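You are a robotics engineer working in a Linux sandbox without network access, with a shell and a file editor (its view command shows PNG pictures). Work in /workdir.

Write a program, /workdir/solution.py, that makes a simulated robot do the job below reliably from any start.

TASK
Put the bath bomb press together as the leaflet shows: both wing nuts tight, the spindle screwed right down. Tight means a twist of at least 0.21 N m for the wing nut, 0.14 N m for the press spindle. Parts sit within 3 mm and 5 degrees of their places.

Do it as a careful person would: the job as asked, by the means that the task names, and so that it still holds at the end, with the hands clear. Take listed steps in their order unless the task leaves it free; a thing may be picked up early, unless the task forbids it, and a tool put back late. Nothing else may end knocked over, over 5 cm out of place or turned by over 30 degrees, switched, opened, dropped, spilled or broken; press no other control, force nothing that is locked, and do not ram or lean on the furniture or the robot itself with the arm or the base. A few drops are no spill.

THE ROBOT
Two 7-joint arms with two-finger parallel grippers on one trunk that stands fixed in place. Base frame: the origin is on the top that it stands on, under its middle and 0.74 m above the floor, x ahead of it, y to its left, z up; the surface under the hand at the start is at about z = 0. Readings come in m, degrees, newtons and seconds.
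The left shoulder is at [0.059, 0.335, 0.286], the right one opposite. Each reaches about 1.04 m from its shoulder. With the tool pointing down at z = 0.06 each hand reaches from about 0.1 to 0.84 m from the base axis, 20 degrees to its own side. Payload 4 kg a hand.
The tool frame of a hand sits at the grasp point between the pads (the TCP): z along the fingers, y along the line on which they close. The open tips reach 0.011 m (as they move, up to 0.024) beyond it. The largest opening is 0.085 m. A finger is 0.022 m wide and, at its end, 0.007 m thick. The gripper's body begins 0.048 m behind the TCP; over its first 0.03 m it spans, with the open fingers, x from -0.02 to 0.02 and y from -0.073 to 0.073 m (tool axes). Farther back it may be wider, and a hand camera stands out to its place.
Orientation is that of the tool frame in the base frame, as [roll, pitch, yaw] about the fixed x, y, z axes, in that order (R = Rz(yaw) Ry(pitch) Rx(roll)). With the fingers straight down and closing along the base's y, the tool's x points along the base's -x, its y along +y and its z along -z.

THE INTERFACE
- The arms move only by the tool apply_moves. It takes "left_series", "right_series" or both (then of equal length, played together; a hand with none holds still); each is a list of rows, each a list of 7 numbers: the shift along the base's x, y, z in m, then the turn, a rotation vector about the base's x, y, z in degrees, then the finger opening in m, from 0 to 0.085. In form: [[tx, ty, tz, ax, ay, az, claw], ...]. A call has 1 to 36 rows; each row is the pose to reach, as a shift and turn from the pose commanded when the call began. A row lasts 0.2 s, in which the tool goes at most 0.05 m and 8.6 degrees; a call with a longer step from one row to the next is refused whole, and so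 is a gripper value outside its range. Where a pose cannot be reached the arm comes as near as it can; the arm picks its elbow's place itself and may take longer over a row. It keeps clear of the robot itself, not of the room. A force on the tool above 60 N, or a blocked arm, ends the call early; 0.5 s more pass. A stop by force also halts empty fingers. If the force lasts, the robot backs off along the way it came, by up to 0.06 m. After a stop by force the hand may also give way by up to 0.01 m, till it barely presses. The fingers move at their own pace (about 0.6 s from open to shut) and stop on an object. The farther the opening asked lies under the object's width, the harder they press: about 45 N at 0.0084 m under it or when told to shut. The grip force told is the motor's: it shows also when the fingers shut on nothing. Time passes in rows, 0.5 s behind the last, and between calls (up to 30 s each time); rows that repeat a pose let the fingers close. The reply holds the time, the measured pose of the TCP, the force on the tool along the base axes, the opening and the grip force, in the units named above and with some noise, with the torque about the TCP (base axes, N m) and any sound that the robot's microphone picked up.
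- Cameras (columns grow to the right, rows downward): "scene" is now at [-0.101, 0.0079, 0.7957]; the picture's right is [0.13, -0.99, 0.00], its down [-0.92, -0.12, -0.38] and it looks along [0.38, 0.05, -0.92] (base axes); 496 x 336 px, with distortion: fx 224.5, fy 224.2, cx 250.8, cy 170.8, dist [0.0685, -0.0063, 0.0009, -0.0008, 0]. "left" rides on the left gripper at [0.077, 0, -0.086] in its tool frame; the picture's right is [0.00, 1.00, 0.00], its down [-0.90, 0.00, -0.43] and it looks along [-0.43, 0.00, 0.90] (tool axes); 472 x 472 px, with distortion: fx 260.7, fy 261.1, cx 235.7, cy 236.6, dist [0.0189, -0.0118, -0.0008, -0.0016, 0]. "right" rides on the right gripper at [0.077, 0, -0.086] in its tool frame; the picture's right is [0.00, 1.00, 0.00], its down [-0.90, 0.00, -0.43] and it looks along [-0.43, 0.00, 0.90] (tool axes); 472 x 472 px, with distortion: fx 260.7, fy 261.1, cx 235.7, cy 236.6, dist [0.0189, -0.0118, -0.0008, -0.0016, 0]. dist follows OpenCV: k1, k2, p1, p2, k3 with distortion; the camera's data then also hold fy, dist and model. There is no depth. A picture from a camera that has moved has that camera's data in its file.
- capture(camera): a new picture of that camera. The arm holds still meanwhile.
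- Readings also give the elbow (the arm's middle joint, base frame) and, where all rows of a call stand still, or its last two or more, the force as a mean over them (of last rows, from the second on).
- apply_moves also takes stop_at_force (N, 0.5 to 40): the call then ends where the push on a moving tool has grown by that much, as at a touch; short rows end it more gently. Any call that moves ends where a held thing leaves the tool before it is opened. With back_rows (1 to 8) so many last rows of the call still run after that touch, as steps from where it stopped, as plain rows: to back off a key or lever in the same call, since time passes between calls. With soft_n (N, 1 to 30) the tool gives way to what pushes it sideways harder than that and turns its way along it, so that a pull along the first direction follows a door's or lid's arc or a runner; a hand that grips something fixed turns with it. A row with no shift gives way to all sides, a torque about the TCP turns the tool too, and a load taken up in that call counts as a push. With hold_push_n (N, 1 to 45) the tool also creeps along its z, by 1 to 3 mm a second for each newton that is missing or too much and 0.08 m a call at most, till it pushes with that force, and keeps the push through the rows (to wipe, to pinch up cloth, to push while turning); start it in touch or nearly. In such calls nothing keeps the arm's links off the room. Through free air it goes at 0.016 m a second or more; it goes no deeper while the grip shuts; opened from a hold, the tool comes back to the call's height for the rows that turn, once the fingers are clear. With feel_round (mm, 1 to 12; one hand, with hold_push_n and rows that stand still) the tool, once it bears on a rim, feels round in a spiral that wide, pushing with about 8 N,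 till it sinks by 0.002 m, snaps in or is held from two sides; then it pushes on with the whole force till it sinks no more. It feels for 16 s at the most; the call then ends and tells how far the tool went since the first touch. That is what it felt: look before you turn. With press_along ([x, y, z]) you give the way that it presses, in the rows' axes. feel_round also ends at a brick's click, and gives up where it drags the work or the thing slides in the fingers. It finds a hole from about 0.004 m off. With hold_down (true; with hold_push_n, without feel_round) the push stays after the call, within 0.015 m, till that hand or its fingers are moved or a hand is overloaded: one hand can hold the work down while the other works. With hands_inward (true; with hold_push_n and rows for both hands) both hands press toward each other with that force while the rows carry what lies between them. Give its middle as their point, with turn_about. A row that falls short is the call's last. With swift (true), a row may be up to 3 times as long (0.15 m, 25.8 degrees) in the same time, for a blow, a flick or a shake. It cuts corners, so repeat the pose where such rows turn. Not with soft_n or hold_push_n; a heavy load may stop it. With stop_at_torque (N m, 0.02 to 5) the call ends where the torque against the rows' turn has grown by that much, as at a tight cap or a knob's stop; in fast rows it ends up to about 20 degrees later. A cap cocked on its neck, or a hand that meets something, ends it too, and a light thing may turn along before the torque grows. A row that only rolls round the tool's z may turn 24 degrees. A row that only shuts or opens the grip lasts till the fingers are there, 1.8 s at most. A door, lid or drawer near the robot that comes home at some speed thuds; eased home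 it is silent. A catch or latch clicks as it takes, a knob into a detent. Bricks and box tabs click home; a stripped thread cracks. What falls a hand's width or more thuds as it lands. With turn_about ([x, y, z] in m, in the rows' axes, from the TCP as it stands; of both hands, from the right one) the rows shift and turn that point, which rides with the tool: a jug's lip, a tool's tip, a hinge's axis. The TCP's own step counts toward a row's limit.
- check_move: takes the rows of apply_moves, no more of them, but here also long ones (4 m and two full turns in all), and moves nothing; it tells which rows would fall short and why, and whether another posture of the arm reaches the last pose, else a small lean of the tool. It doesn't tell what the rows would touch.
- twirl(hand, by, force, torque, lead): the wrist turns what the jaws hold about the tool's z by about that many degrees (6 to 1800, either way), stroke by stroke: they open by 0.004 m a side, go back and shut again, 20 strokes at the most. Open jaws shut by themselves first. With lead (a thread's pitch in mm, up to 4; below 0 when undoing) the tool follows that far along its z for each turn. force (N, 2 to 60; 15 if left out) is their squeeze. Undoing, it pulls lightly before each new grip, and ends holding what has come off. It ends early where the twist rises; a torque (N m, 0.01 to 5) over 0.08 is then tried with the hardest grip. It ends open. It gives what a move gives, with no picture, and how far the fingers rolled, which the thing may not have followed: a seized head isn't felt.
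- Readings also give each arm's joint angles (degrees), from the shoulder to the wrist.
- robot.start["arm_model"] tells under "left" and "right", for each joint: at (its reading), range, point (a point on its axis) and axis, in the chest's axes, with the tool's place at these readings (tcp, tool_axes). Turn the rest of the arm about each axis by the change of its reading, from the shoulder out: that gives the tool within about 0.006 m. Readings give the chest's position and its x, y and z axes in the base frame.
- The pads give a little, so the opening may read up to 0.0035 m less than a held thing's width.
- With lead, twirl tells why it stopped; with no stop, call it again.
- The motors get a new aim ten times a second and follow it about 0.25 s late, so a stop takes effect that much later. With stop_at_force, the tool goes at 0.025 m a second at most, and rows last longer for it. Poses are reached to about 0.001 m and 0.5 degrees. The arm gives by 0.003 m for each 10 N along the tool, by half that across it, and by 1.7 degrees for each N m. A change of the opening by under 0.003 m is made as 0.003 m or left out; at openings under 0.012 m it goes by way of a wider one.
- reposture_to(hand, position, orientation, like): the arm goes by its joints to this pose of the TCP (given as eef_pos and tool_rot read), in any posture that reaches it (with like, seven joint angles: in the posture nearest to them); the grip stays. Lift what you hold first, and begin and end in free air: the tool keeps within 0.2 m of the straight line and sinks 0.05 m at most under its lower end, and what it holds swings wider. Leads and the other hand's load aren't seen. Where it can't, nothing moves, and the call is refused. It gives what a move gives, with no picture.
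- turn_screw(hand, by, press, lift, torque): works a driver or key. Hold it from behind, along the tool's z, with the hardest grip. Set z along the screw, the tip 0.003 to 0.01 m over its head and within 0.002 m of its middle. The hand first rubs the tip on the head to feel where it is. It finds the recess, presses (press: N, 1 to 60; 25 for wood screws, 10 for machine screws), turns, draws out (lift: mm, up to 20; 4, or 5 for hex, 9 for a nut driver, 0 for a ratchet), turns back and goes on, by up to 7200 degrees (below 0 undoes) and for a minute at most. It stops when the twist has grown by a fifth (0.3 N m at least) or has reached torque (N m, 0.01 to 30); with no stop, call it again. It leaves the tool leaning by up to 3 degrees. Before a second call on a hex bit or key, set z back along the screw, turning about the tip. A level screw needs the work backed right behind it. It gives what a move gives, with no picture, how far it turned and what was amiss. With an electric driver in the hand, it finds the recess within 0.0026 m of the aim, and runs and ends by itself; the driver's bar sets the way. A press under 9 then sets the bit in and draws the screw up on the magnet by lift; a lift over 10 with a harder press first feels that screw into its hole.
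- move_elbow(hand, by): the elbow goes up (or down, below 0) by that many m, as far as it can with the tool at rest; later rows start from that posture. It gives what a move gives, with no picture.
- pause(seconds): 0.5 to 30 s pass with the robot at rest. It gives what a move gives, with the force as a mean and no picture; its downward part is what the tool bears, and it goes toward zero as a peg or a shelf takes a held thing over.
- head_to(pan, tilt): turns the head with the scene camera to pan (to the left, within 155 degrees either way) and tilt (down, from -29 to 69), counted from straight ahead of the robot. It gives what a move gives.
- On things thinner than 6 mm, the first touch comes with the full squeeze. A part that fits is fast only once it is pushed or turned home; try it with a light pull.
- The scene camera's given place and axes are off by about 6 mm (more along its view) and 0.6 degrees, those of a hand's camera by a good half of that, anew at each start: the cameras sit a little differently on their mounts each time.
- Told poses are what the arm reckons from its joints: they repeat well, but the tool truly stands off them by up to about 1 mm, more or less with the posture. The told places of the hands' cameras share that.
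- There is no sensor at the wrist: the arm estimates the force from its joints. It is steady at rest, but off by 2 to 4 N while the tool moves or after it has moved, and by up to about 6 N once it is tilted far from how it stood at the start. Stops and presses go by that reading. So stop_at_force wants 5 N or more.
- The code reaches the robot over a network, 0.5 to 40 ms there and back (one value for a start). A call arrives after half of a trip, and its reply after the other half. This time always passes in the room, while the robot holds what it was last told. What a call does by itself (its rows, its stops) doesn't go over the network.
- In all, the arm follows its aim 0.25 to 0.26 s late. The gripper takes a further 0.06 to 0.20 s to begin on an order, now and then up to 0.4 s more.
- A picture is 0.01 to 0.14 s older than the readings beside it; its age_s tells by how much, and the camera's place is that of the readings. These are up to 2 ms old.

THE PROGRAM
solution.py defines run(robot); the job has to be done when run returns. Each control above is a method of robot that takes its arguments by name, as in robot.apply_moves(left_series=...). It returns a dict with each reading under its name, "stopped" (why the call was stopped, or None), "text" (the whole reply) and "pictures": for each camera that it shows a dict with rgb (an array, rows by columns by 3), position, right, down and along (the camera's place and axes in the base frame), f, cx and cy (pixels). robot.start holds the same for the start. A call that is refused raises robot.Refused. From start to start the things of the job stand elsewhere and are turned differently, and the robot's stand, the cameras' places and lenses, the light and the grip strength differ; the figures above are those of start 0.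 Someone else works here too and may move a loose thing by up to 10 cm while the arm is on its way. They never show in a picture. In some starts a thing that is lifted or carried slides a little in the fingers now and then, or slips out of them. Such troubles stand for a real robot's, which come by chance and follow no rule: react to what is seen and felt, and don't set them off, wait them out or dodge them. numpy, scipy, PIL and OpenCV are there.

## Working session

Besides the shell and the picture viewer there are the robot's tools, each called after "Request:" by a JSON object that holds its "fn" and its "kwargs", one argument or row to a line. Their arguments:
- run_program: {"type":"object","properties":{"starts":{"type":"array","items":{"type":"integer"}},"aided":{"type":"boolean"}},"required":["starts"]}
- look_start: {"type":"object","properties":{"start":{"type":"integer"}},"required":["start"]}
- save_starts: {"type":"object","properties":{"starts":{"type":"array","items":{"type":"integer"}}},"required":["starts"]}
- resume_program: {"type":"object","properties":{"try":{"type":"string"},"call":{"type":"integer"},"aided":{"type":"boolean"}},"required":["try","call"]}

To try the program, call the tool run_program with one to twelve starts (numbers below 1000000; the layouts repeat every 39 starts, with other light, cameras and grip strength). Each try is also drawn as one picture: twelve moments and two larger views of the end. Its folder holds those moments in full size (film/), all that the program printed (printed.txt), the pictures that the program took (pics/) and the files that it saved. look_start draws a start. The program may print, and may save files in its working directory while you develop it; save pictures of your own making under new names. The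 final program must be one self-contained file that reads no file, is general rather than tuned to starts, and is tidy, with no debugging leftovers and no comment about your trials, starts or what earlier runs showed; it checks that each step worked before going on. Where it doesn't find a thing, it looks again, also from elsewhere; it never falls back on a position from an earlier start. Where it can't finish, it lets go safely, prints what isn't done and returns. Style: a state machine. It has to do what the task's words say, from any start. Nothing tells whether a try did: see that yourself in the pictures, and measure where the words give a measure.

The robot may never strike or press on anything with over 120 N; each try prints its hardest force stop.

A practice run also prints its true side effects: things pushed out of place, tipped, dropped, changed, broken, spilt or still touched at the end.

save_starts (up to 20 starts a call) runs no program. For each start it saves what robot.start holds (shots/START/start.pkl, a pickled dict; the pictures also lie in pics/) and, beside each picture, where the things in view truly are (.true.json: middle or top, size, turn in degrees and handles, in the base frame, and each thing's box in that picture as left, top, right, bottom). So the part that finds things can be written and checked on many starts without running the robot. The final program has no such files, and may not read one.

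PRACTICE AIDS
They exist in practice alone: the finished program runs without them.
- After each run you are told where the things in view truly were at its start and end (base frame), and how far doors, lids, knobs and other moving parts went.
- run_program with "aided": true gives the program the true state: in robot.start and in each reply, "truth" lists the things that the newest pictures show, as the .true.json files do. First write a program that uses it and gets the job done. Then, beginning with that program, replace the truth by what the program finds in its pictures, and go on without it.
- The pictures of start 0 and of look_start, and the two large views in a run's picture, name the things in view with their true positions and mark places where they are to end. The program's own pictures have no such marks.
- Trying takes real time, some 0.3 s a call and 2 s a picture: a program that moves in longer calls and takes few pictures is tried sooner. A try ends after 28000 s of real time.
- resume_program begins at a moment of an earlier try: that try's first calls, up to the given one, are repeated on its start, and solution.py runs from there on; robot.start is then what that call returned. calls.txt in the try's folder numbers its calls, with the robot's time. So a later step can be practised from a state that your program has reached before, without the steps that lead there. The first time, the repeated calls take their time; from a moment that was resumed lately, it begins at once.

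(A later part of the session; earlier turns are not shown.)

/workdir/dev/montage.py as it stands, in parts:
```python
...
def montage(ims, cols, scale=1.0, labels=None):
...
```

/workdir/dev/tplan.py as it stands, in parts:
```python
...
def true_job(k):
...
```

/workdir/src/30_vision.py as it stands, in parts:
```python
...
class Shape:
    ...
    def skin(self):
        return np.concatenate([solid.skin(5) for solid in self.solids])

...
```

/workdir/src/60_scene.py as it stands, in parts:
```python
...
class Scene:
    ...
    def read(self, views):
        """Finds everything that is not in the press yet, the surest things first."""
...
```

```bash
cd /workdir && cat dev/load.py dev/tsurvey.py dev/montage.py; cat shots/0/pics/000_scene.true.json | head -c 5000; ls shots/0 shots/0/pics runs runs/008_start1
```

```text
import glob,sys,pickle,time
sys.path.insert(0,'/workdir/dev')
from montage import montage
for _f in sorted(glob.glob('/workdir/src/*.py')): exec(compile(open(_f).read(),_f,'exec'),globals())
np.set_printoptions(precision=2,suppress=True,linewidth=200)
import fingers as FG
from scipy.optimize import least_squares
A_=np.arcsin(0.43)
MOUNT0=pose([77,0,-86.5],np.array([[0,1,0],[-np.cos(A_),0,-np.sin(A_)],[-np.sin(A_),0,np.cos(A_)]]).T)
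def tool_of(r,h): return pose(1000*np.array(r[h+'_eef_pos']),Rotation.from_euler('xyz',r[h+'_tool_rot'],degrees=True).as_matrix())
def readlog(path):
    f=open(path,'rb'); L=[]
    try:
        while True: L.append(pickle.load(f))
    except (EOFError,pickle.UnpicklingError): pass
    return [(*e,i) for i,e in enumerate(L[0])] if isinstance(L[0],list) else L
def shots(path):
    out=[]
    for n,k,r,i in readlog(path):
        if isinstance(r,dict) and 'left_eef_pos' in r: last=r
        if n=='capture':
            h=k['camera']; out.append(dict(i=i,side=h,pic=r['pictures'][h],tool=tool_of(last,h) if h!='scene' else None,read=last,tag=r.get('tag'),truth=r.get('truth'),width=1000*last.get(h+'_gripper_width',0)))
    return out
def tpose(t): 
    R=turn(Z*t['yaw']); return pose(1000*np.array(t['centre'])-Z*500*t['size'][2],R)
def draw(view,items,crop=None,S=3,others=(),gain=170):
    im=np.clip(view.rgb[:,:,::-1]*gain,0,255).astype(np.uint8)
    pts=[view.project(sh.outline(p,view,others)[0]) for sh,p in items]
    x0=y0=0
    if crop:
        a=np.concatenate(pts) if sum(map(len,pts)) else view.project(items[0][1][:3,3])[None]
        c=(a.min(0)+a.max(0))/2; x0,y0=np.clip(c-crop/2,0,view.size-crop).astype(int); im=im[y0:y0+crop,x0:x0+crop]
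    im=cv2.resize(im,None,fx=S,fy=S,interpolation=cv2.INTER_CUBIC)
    for k,q in enumerate(pts):
        for u in q: cv2.circle(im,tuple(np.round(((u-[x0,y0]+.5)*S-.5)*8).astype(int)),7,[(0,0,255),(0,255,0),(255,0,255),(255,0,0)][k%4],-1,cv2.LINE_AA,3)
    return im
def hand_view(pic,tool,mount,width=85,white=None):
    return View(pic,tool@mount,white_of(pic) if white is None else white,[s.at(tool) for s in finger_solids(width)+BODY_SOLIDS[:2]])
def old_views(names,side,run='005_start0'):
    ds=[pickle.load(open(f'/workdir/runs/{run}/{n}.pkl','rb')) for n in names]
    m,g=true_mount([d['pic'] for d in ds],MOUNT0)
    w=np.median([white_of(d['pic']) for d in ds],0)
    return [hand_view(d['pic'],told_camera(d['pic'])@inverse(MOUNT0),m,85,w) for d in ds],ds[0]['truth']
def pfit(make,par,P,views,free,spread,reaches=(4,3,2,1.5,1.5),others=(),mountfree=False):
    """fit pose + named shape parameters"""
    par=dict(par); P0=P.copy(); par0=dict(par)
    for reach in reaches:
        J=[];O=[];C=[]
        for v in views:
            sh=make(**par); 
            def allp(sh,P):
                pts,tg=carry(P,sh.edges[:,:3]),sh.edges[:,3:6]@P[:3,:3].T; r=sh.edges[:,6:]
                tw=v.eye-pts; tw-=tg*(tw*tg).sum(1,keepdims=True); ln=np.abs(r)/np.maximum(np.linalg.norm(tw,axis=1,keepdims=True),1e-6)
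                pts=pts+np.abs(r)*np.minimum(ln,1)*unit(tw); pts+=r*np.sqrt(np.maximum(1-ln**2,0))*np.cross(tg,unit(tw)); return pts,tg
            pts,tg=allp(sh,P); vis=sh.outline(P,v,others)[0]
            if not len(vis): continue
            m=np.array([(np.abs(vis-q).sum(1)<1e-6).any() for q in pts])
            px,n=v.across(pts[m],tg[m]); off,cl=v.edge_near(px,n,reach,sh.hue)
            cols=[pixel_rates(v,pts[m],n,P[:3,3])]
            for k in free:
                s2=make(**{**par,k:par[k]+.01})
                if len(s2.edges)!=len(sh.edges): s2=make(**{**par,k:par[k]-.01}); d=-.01
                else: d=.01
                cols.append((((v.project(allp(s2,P)[0][m])-px)*n).sum(1)/d)[:,None])
            J.append(np.hstack(cols));O.append(off);C.append(cl)
        J,O,C=map(np.concatenate,(J,O,C)); K=np.diag(1/np.r_[spread,[2]*len(free)]**2); ch=np.zeros(J.shape[1])
        st=np.r_[P[:3,3]-P0[:3,3],turn_of(P[:3,:3]@P0[:3,:3].T),[par[k]-par0[k] for k in free]]
        for sc in (reach,reach/2,reach/3,reach/3):
            w=C/(1+((O-J@ch)/sc)**2)/sc**2/4
            ch=np.linalg.solve(J.T@(w[:,None]*J)+K,J.T@(w*O)-K@st)
        P=pose(P[:3,3]+ch[:3],turn(ch[3:6])@P[:3,:3])
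        for k,c in zip(free,ch[6:]): par[k]+=c
    print({k:round(float(par[k]),2) for k in free},P[:3,3],round(yaw_of(P),1),round(tilt_of(P),1),'sup',np.mean(C*np.exp(-.5*((O-J@ch)/.6)**2)).round(2),len(O))
    return P,par
import json
def sv(k,run='008'):
    S=shots(f'/workdir/runs/{run}_start{k}/log.pkl'); V=[]
    for h in('left','right'):
        ss=[s for s in S if s['side']==h][:3 if run=='008' else 4]
        m,g=true_mount([s['pic'] for s in ss],MOUNT0); w=np.median([white_of(s['pic']) for s in ss],0)
        V+=[hand_view(s['pic'],s['tool'],m,85,w) for s in ss]
    T={}
    for s in S:
        for t in s['truth'] or []:
            if not any(np.allclose(t['centre'],u['centre'],atol=.003) for u in T.get(t['name'],[])): T.setdefault(t['name'],[]).append(t)
    return V,T
def ortho(V,c,ax,ay,hx,hy,S,grid=10):
    u,w=np.meshgrid(np.arange(-hx,hx,1/S),np.arange(hy,-hy,-1/S)); P=c+u[...,None]*ax+w[...,None]*ay
    acc=0;n=1e-6
    for v in V:
        px=v.project(P); ok=v.within(px)&(px[...,1]<285); acc=acc+sample(v.rgb,px)*ok[...,None]; n=n+ok[...,None]
    im=np.clip((acc/n)[:,:,::-1]*190,0,255).astype(np.uint8).copy()
    for a in np.arange(-hx//grid*grid,hx+1,grid):
        for b in np.arange(-hy//grid*grid,hy+1,grid):
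            cv2.circle(im,(int((a+hx)*S),int((hy-b)*S)),2 if a%50==0 and b%50==0 else 1,(0,0,255) if a%50==0 and b%50==0 else (255,0,0),-1)
    return im
def d(a): return np.array([np.cos(np.radians(a)),np.sin(np.radians(a)),0])

exec(compile(open('/workdir/dev/devtools.py').read(),'/workdir/dev/devtools.py','exec'),globals())
exec(open('/workdir/dev/load.py').read())
NAMES={'base':'press base','leaflet':'leaflet','bar board':'bar and nut board','die board':'die and spring board','riser ring':'riser ring','lower die':'lower die','sleeve':'mould sleeve','upper die':'upper die','spring':'return spring','platen':'press platen','cross bar':'cross bar','wing nut':'wing nut','spindle':'press spindle'}
for a in sys.argv[1:]:
    run,k=a.split(':'); V,T=sv(k,run); sc=Scene(); M={}
    ob=sc.best
    def best(th,*a): r=ob(th,*a); M[id(th)]=max(M.get(id(th),0),r[0]); return r
    sc.best=best; t=time.time(); sc.read(V); o=f'{k} {time.time()-t:.0f}s'
    for th in [sc.leaflet,sc.base,sc.bar_board,sc.die_board,*sc.parts]:
        if th.pose is None: o+=f' {th.name[:5]}:NONE({M[id(th)]:.2f})'; continue
        u=min(T[NAMES[th.name]],key=lambda u:np.linalg.norm(th.middle[:2]-1000*np.array(u['centre'][:2])))
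        e=np.linalg.norm(th.middle-1000*np.array(u['centre'])); dt=abs(tilt_of(th.pose)-u['tilt'])
        dy=abs(wrap(yaw_of(th.pose)-u['yaw'])) if 'board' in th.name or th.name=='leaflet' else 0
        o+=f' {th.name[:5]}:{M[id(th)]:.2f}'+(f'(e{e:.0f},t{dt:.0f},y{dy:.0f})' if e>4 or dt>6 or dy>4 else '')
    print(o,flush=True)
import sys, cv2, numpy as np
def montage(ims, cols, scale=1.0, labels=None):
    ims=[cv2.resize(i,None,fx=scale,fy=scale,interpolation=cv2.INTER_CUBIC if scale>1 else cv2.INTER_AREA) if scale!=1 else i.copy() for i in ims]
    h=max(i.shape[0] for i in ims); w=max(i.shape[1] for i in ims)
    rows=(len(ims)+cols-1)//cols
    out=np.zeros((rows*h,cols*w,3),np.uint8)
    for k,i in enumerate(ims):
        if i.ndim==2: i=cv2.cvtColor(i,cv2.COLOR_GRAY2BGR)
        if labels: cv2.putText(i,str(labels[k]),(3,14),cv2.FONT_HERSHEY_SIMPLEX,0.45,(0,255,255),1)
        out[k//cols*h:k//cols*h+i.shape[0],k%cols*w:k%cols*w+i.shape[1]]=i
    return out
if __name__=='__main__':
    out,cols,scale=sys.argv[1],int(sys.argv[2]),float(sys.argv[3])
    fs=sys.argv[4:]
    cv2.imwrite(out,montage([cv2.imread(f) for f in fs],cols,scale,[f.split('/')[-1][:-4] for f in fs]))
{"time_s": 0.0, "things": [{"name": "press base", "centre": [0.265, 0.102, 0.085], "size": [0.19, 0.11, 0.169], "yaw": 19.0, "tilt": 0, "foot_top_z": [0.0, 0.169], "box": [223, 117, 260, 184]}, {"name": "riser ring", "centre": [0.291, 0.339, 0.015], "size": [0.058, 0.058, 0.014], "yaw": 59.0, "tilt": 0, "foot_top_z": [0.008, 0.022], "box": [174, 137, 190, 152]}, {"name": "lower die", "centre": [0.25, 0.457, 0.027], "size": [0.048, 0.048, 0.038], "yaw": 96.0, "tilt": 0, "foot_top_z": [0.008, 0.046], "box": [138, 141, 156, 156]}, {"name": "mould sleeve", "centre": [0.372, 0.287, 0.039], "size": [0.056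, 0.056, 0.062], "yaw": -89.0, "tilt": 0, "foot_top_z": [0.008, 0.07], "box": [188, 114, 207, 135]}, {"name": "upper die", "centre": [0.432, 0.435, 0.028], "size": [0.048, 0.048, 0.048], "yaw": 100.0, "tilt": 12, "foot_top_z": [-0.001, 0.057], "box": [159, 104, 173, 119]}, {"name": "press platen", "centre": [0.266, -0.181, 0.024], "size": [0.17, 0.04, 0.008], "yaw": -97.0, "tilt": 0, "foot_top_z": [0.02, 0.028], "box": [292, 154, 340, 174]}, {"name": "cross bar", "centre": [0.33, -0.188, 0.029], "size": [0.17, 0.03, 0.018], "yaw": -97.0, "tilt": 0, "foot_top_z": [0.02, 0.038], "box": [295, 139, 343, 157]}, {"name": "return spring", "centre": [0.37, 0.367, 0.059], "size": [0.02, 0.02, 0.102], "yaw": -89.0, "tilt": 0, "foot_top_z": [0.008, 0.11], "box": [169, 110, 183, 129]}, {"name": "return spring", "centre": [0.368, 0.442, 0.059], "size": [0.02, 0.02, 0.102], "yaw": -89.0, "tilt": 0, "foot_top_z": [0.008, 0.11], "box": [149, 109, 164, 127]}, {"name": "press spindle", "centre": [0.436, -0.291, 0.021], "size": [0.048, 0.042, 0.076], "yaw": 153.0, "tilt": 90, "foot_top_z": [0.0, 0.042], "box": [334, 118, 355, 134]}, {"name": "wing nut", "centre": [0.412, -0.035, 0.007], "size": [0.033, 0.014, 0.02], "yaw": -96.0, "tilt": 90, "foot_top_z": [0.0, 0.014], "box": [275, 126, 284, 132]}, {"name": "wing nut", "centre": [0.408, -0.109, 0.015], "size": [0.033, 0.014, 0.02], "yaw": -112.0, "tilt": 90, "foot_top_z": [0.008, 0.022], "box": [293, 128, 301, 134]}, {"name": "leaflet", "centre": [0.588, 0.098, 0.133], "size": [0.42, 0.193, 0.265], "yaw": -99.0, "tilt": 0, "foot_top_z": [0.0, 0.265], "box": [197, 18, 315, 120]}, {"name": "bar and nut board", "centre": [0.325, -0.188, 0.021], "size": [0.24, 0.18, 0.042], "yaw": -97.0, "tilt": 0, "foot_top_z": [0.0, 0.042], "box": [282, 126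, 351, 180]}, {"name": "die and spring board", "centre": [0.325, 0.366, 0.018], "size": [0.24, 0.18, 0.036], "yaw": -89.0, "tilt": 0, "foot_top_z": [0.0, 0.036], "box": [141, 116, 212, 160]}]}runs:
002_start1
004_start0
005_start0
006_start0
007_start0
008_start1
008_start16
008_start2
008_start3

runs/008_start1:
calls.txt
film
film.png
log.pkl
pics
printed.txt
solution.py

shots/0:
pics
start.pkl

shots/0/pics:
000_left.json
000_left.png
000_left.true.json
000_right.json
000_right.png
000_right.true.json
000_scene.json
000_scene.png
000_scene.true.json
```

```bash
cd /workdir && ls runs/008_start2/pics runs/008_start2/film && python3 dev/montage.py /tmp/m.png 3 1 $(ls runs/008_start2/pics/*.png | grep -v scene | tail -6) && echo ok
```

```text
runs/008_start2/film:
00_0s.png
01_0s.png
02_9s.png
03_9s.png
04_16s.png
05_16s.png
06_22s.png
07_22s.png
08_28s.png
09_28s.png
10_29s.png
11_29s.png

runs/008_start2/pics:
000_left.json
000_left.png
000_right.json
000_right.png
000_scene.json
000_scene.png
003_left.json
003_left.png
008_right.json
008_right.png
011_left.json
011_left.png
015_left.json
015_left.png
021_right.json
021_right.png
024_right.json
024_right.png
ok
```

```bash
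cd /workdir && cat > /tmp/lay.py <<'E'
exec(open('/workdir/dev/tplan.py').read().split("if __name__")[0])
ims=[]
for k in range(39):
    job=true_job(k); sc=job.scene
    im=np.full((300,560,3),255,np.uint8)
    def px(p): return np.stack([(700-p[...,1])*.45,(680-p[...,0])*.45],-1).astype(np.int32)
    for t,c in [(sc.leaflet,(200,200,200)),(sc.bar_board,(160,200,230)),(sc.die_board,(160,200,230)),(sc.base,(160,160,0))]+[(p,{'wing nut':(0,140,255),'spindle':(0,0,255),'sleeve':(0,220,220),'riser ring':(0,0,0),'spring':(255,0,255),'cross bar':(160,160,0)}.get(p.name,(110,110,110))) for p in sc.parts]:
        for s in t.solids: cv2.fillConvexPoly(im,cv2.convexHull(px(s.skin(8))),c)
    for s in TRUNK: cv2.fillConvexPoly(im,cv2.convexHull(px(s.skin(8))),(0,100,0))
    ims.append(im)
cv2.imwrite('/tmp/lay.png',montage(ims,5,.65,list(range(39))))
E
python3 /tmp/lay.py && echo ok
```

```text
ok
```

View /tmp/m.png

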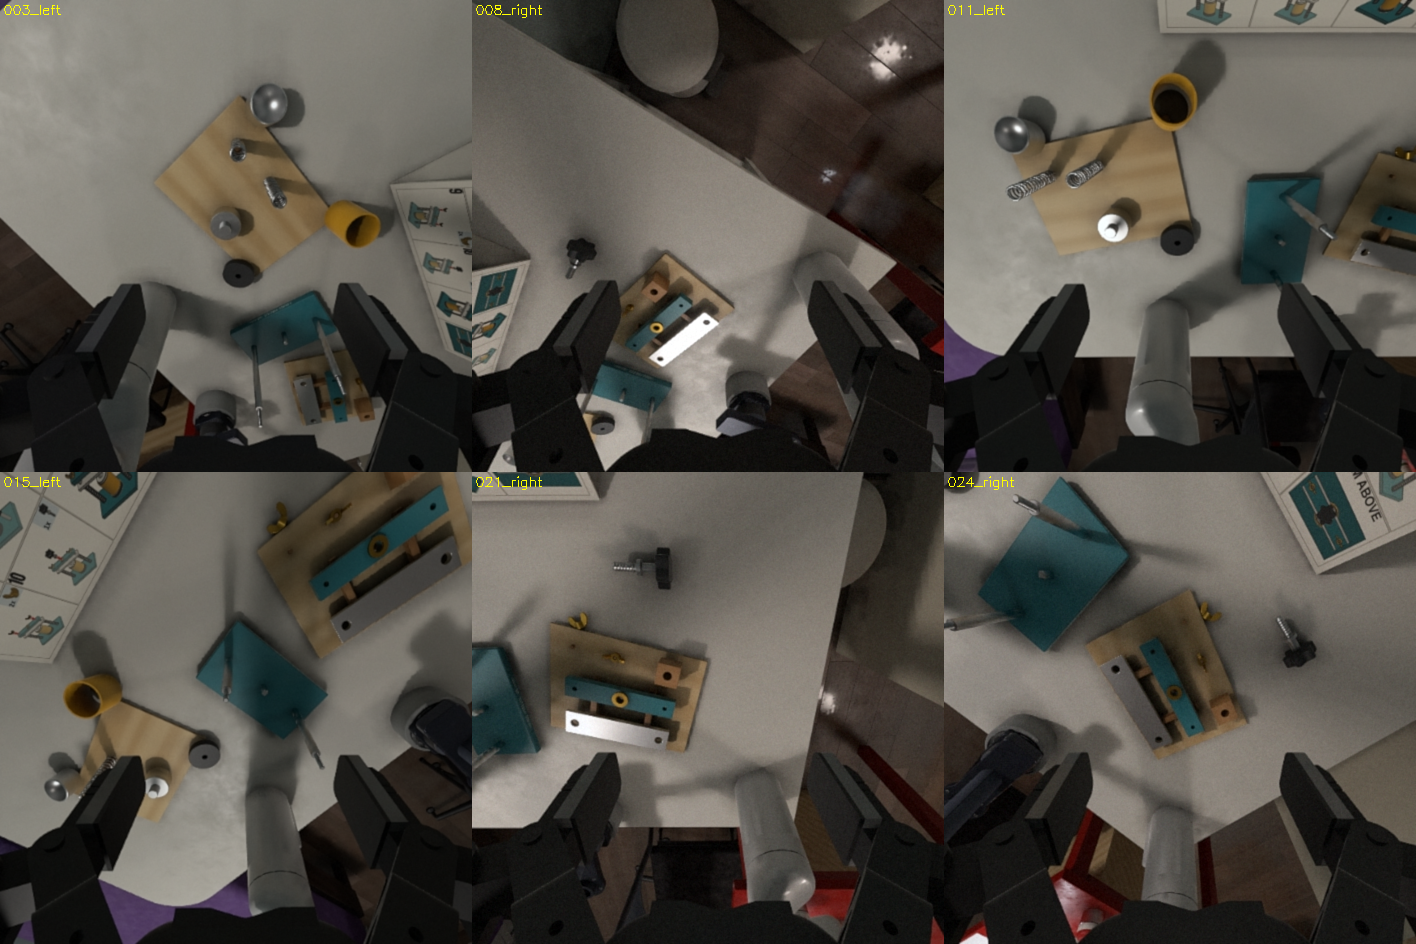

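View /tmp/lay.png

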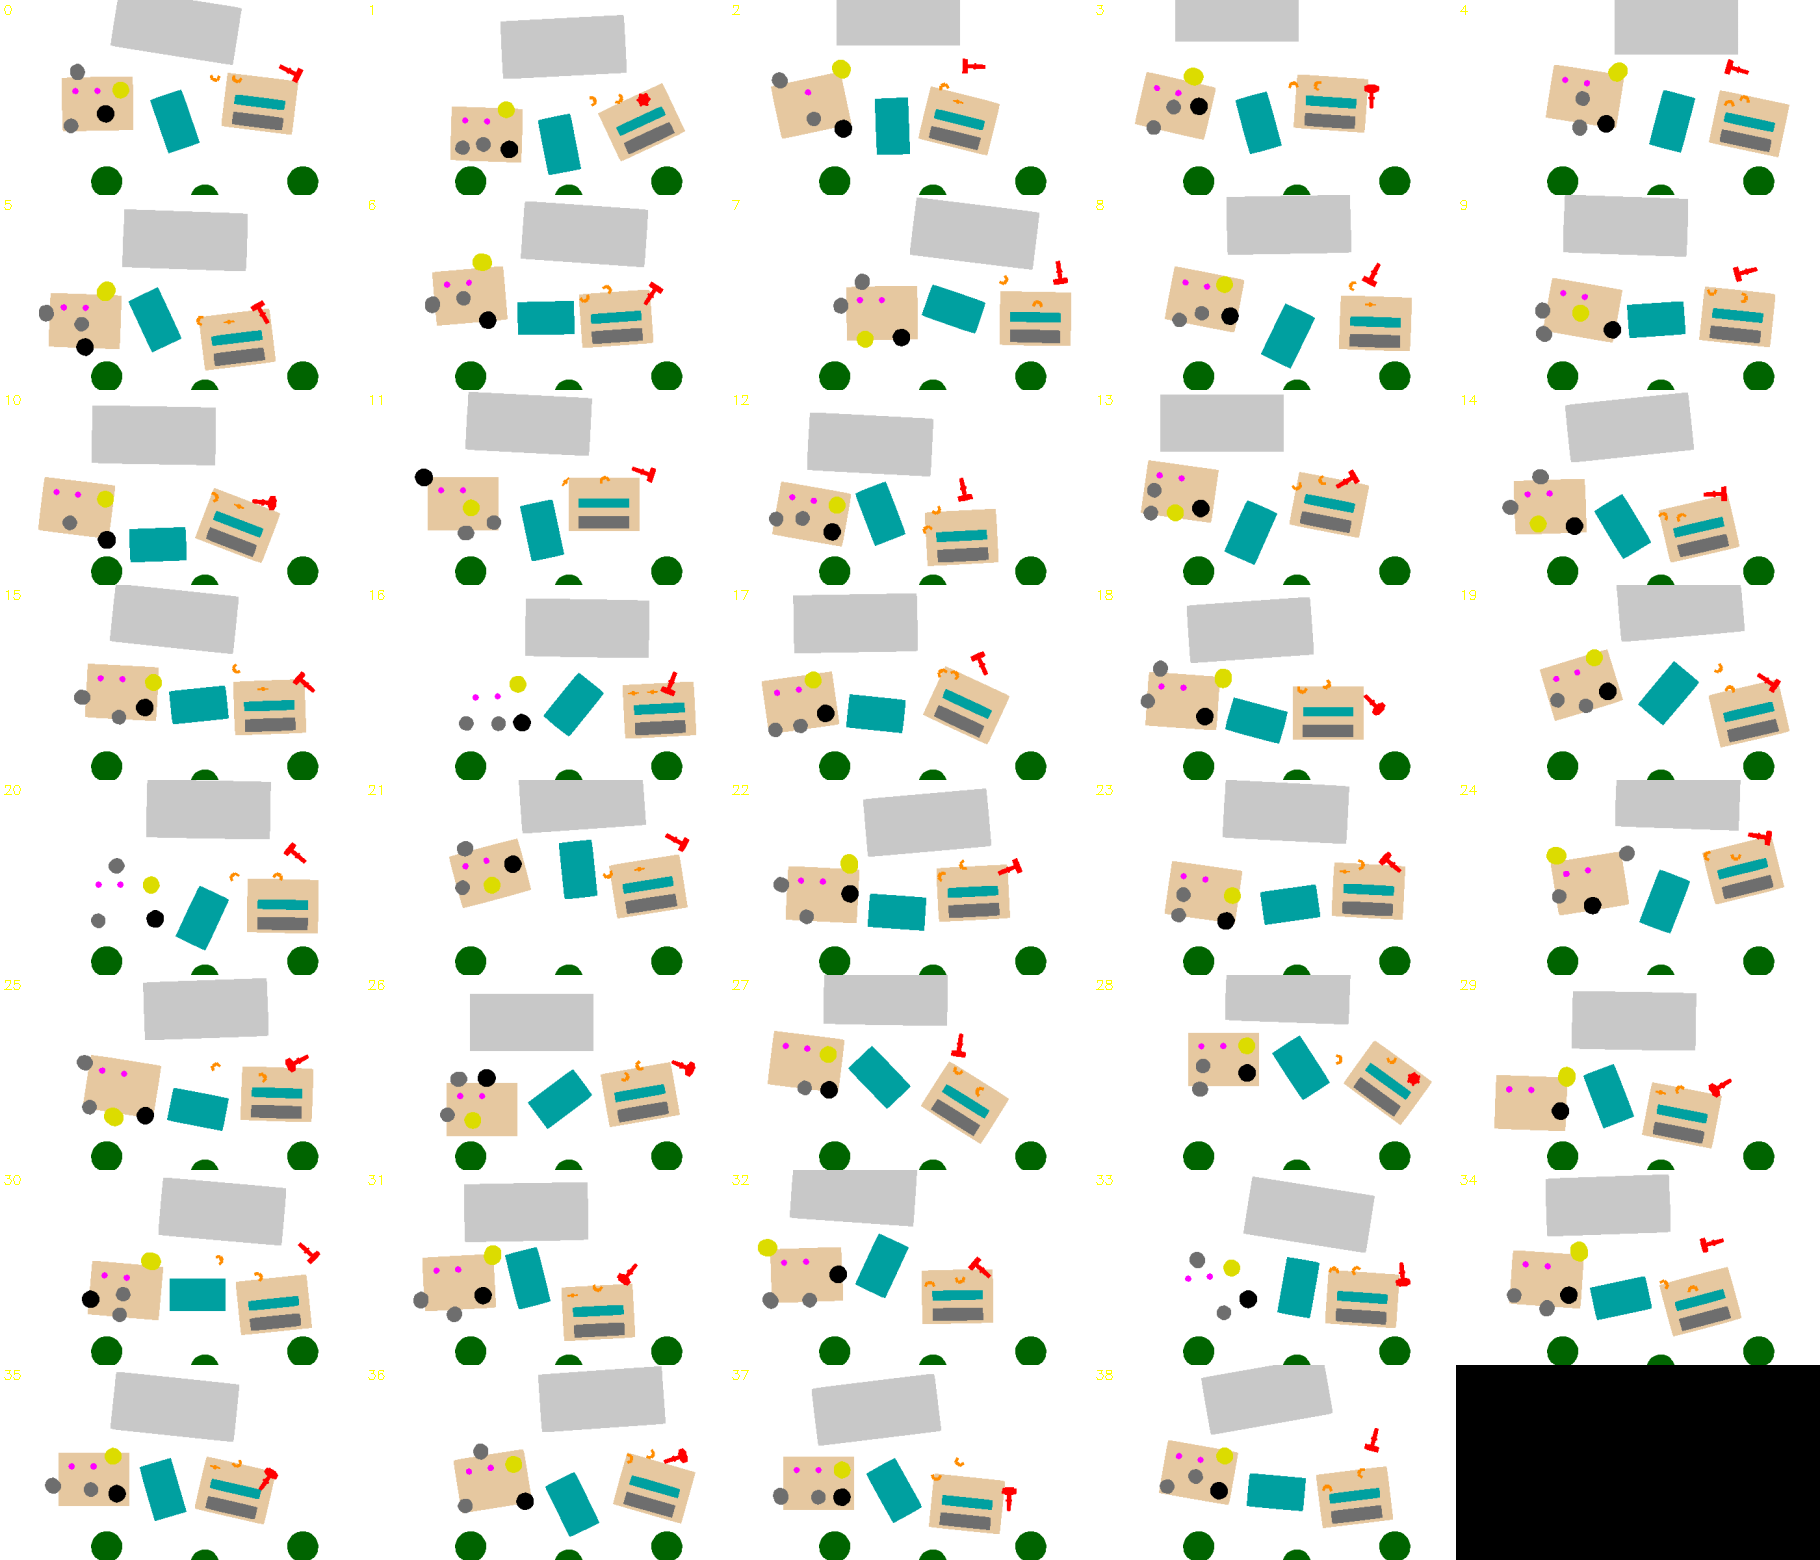

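```bash
cd /workdir && cat > /tmp/st.py <<'E'
import json,glob,collections
C=collections.defaultdict(list)
for k in range(39):
    th=[]
    for f in glob.glob(f'/workdir/shots/{k}/pics/*.true.json'):
        for t in json.load(open(f))['things']:
            if not any(t['name']==u['name'] and max(abs(a-b) for a,b in zip(t['centre'],u['centre']))<.003 for u in th): th.append(t)
    for t in th: C[t['name']].append((t['tilt'],tuple(round(1000*z) for z in t['foot_top_z']),k))
for n in ['wing nut','press spindle','riser ring','lower die','mould sleeve','upper die','return spring']:
    d=collections.defaultdict(list)
    for t,z,k in C[n]: d[t,z].append(k)
    print(n,'; '.join(f'{t}{z}:{ks if len(ks)<5 else len(ks)}' for (t,z),ks in sorted(d.items())))
E
python3 /tmp/st.py; python3 -m cProfile -s tottime dev/tplan.py 0 2>&1 | head -30
```

```text
wing nut 0(0, 20):[11]; 0(8, 27):12; 73(-7, 26):[18]; 78(0, 18):[33]; 86(2, 27):[29]; 87(-5, 20):[17, 26]; 88(-5, 19):[12, 22, 33]; 89(-5, 19):[19]; 90(-5, 18):7; 90(0, 14):11; 90(3, 26):7; 90(7, 22):[5, 6, 26]; 90(8, 22):27; 93(-5, 18):[21]
press spindle 0(9, 85):[28]; 3(7, 85):[1]; 73(-21, 53):[18]; 75(-25, 55):9; 75(-7, 52):[35]; 83(-8, 43):[23]; 90(0, 42):20; 90(7, 49):5
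riser ring 0(8, 22):34; 10(-1, 25):[26]; 11(-1, 26):[11]; 11(0, 25):[2]; 12(0, 26):[10]; 15(-3, 31):[33]
lower die 0(8, 46):21; 11(-2, 48):[35]; 11(-1, 48):[25]; 12(-2, 49):[2, 33]; 12(-1, 48):[7]; 12(0, 48):[15]; 13(-2, 50):[9]; 13(-1, 49):[5, 14, 26, 31]; 13(0, 48):[21]; 15(-2, 50):[6]; 16(-2, 51):[37]; 17(-3, 53):[32]
mould sleeve 0(8, 70):25; 9(-2, 71):[32]; 9(-2, 72):[18]; 9(-1, 71):[2]; 10(-2, 73):[29, 31]; 10(-1, 71):[6]; 10(-1, 72):[22, 24]; 10(0, 71):[3]; 11(-2, 73):[34]; 11(-2, 74):[25]; 11(-1, 72):[30]; 12(-2, 74):[4]; 12(-2, 75):[5]
upper die 0(7, 56):[27]; 0(8, 56):23; 11(-2, 58):[22]; 12(-2, 58):[24]; 12(-2, 59):[20, 31]; 12(-1, 57):[0, 18, 36]; 12(-1, 58):[7, 14]; 13(-2, 59):[4]; 14(-1, 59):[9]; 16(-2, 61):[34]; 16(-1, 60):[28]; 16(0, 59):[11]
return spring 0(8, 110):77
0: riser:l7/10* riser:l6/0 lower:l7/10 sprin:l5/40 sprin:l4/40 plate:r3/20 cross:r1/20 wing :NONE wing :NONE spind:r8/20* 90s
         66099062 function calls (66082832 primitive calls) in 90.731 seconds

   Ordered by: internal time

   ncalls  tottime  percall  cumtime  percall filename:lineno(function)
  2420273   19.329    0.000   59.717    0.000 10_geometry.py:110(distance)
  5447652   13.774    0.000   13.774    0.000 {method 'reduce' of 'numpy.ufunc' objects}
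  2710476   10.283    0.000   18.146    0.000 _linalg.py:2623(norm)
  2420273    6.605    0.000    6.605    0.000 10_geometry.py:107(local)
  1624797    6.115    0.000    8.055    0.000 shape_base.py:380(stack)
    89970    1.895    0.000   65.336    0.001 10_geometry.py:182(clearance)
    97862    1.726    0.000    5.729    0.000 numeric.py:1556(cross)
    34384    1.473    0.000   11.540    0.000 20_hand.py:72(solve)
   587172    1.405    0.000    2.194    0.000 numeric.py:1420(normalize_axis_tuple)
  2619266    1.386    0.000    9.896    0.000 {method 'max' of 'numpy.ndarray' objects}
   164581    1.291    0.000    1.335    0.000 10_geometry.py:11(turn)
  3437150    1.149    0.000    1.149    0.000 {built-in method numpy.asanyarray}
    70307    1.004    0.000    1.034    0.000 10_geometry.py:35(carry)
   293586    0.985    0.000    3.620    0.000 numeric.py:1482(moveaxis)
6184681/6183361    0.945    0.000    0.946    0.000 {built-in method builtins.len}
  2619266    0.906    0.000    8.510    0.000 _methods.py:41(_amax)
  3568509    0.847    0.000    0.903    0.000 {built-in method builtins.isinstance}
   268141    0.795    0.000    0.795    0.000 _methods.py:98(_clip)
  1624797    0.745    0.000    1.190    0.000 shape_base.py:208(_arrays_for_stack_dispatcher)
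  2553882    0.716    0.000    0.716    0.000 {method 'conj' of 'numpy.ndarray' objects}
  1624797    0.710    0.000    1.900    0.000 shape_base.py:370(_stack_dispatcher)
    51125    0.640    0.000    2.691    0.000 45_parts.py:8(tool)
    15108    0.613    0.000    2.148    0.000 10_geometry.py:15(turn_of)
    31729    0.609    0.000    0.838    0.000 _index_tricks_impl.py:344(__getitem__)
```

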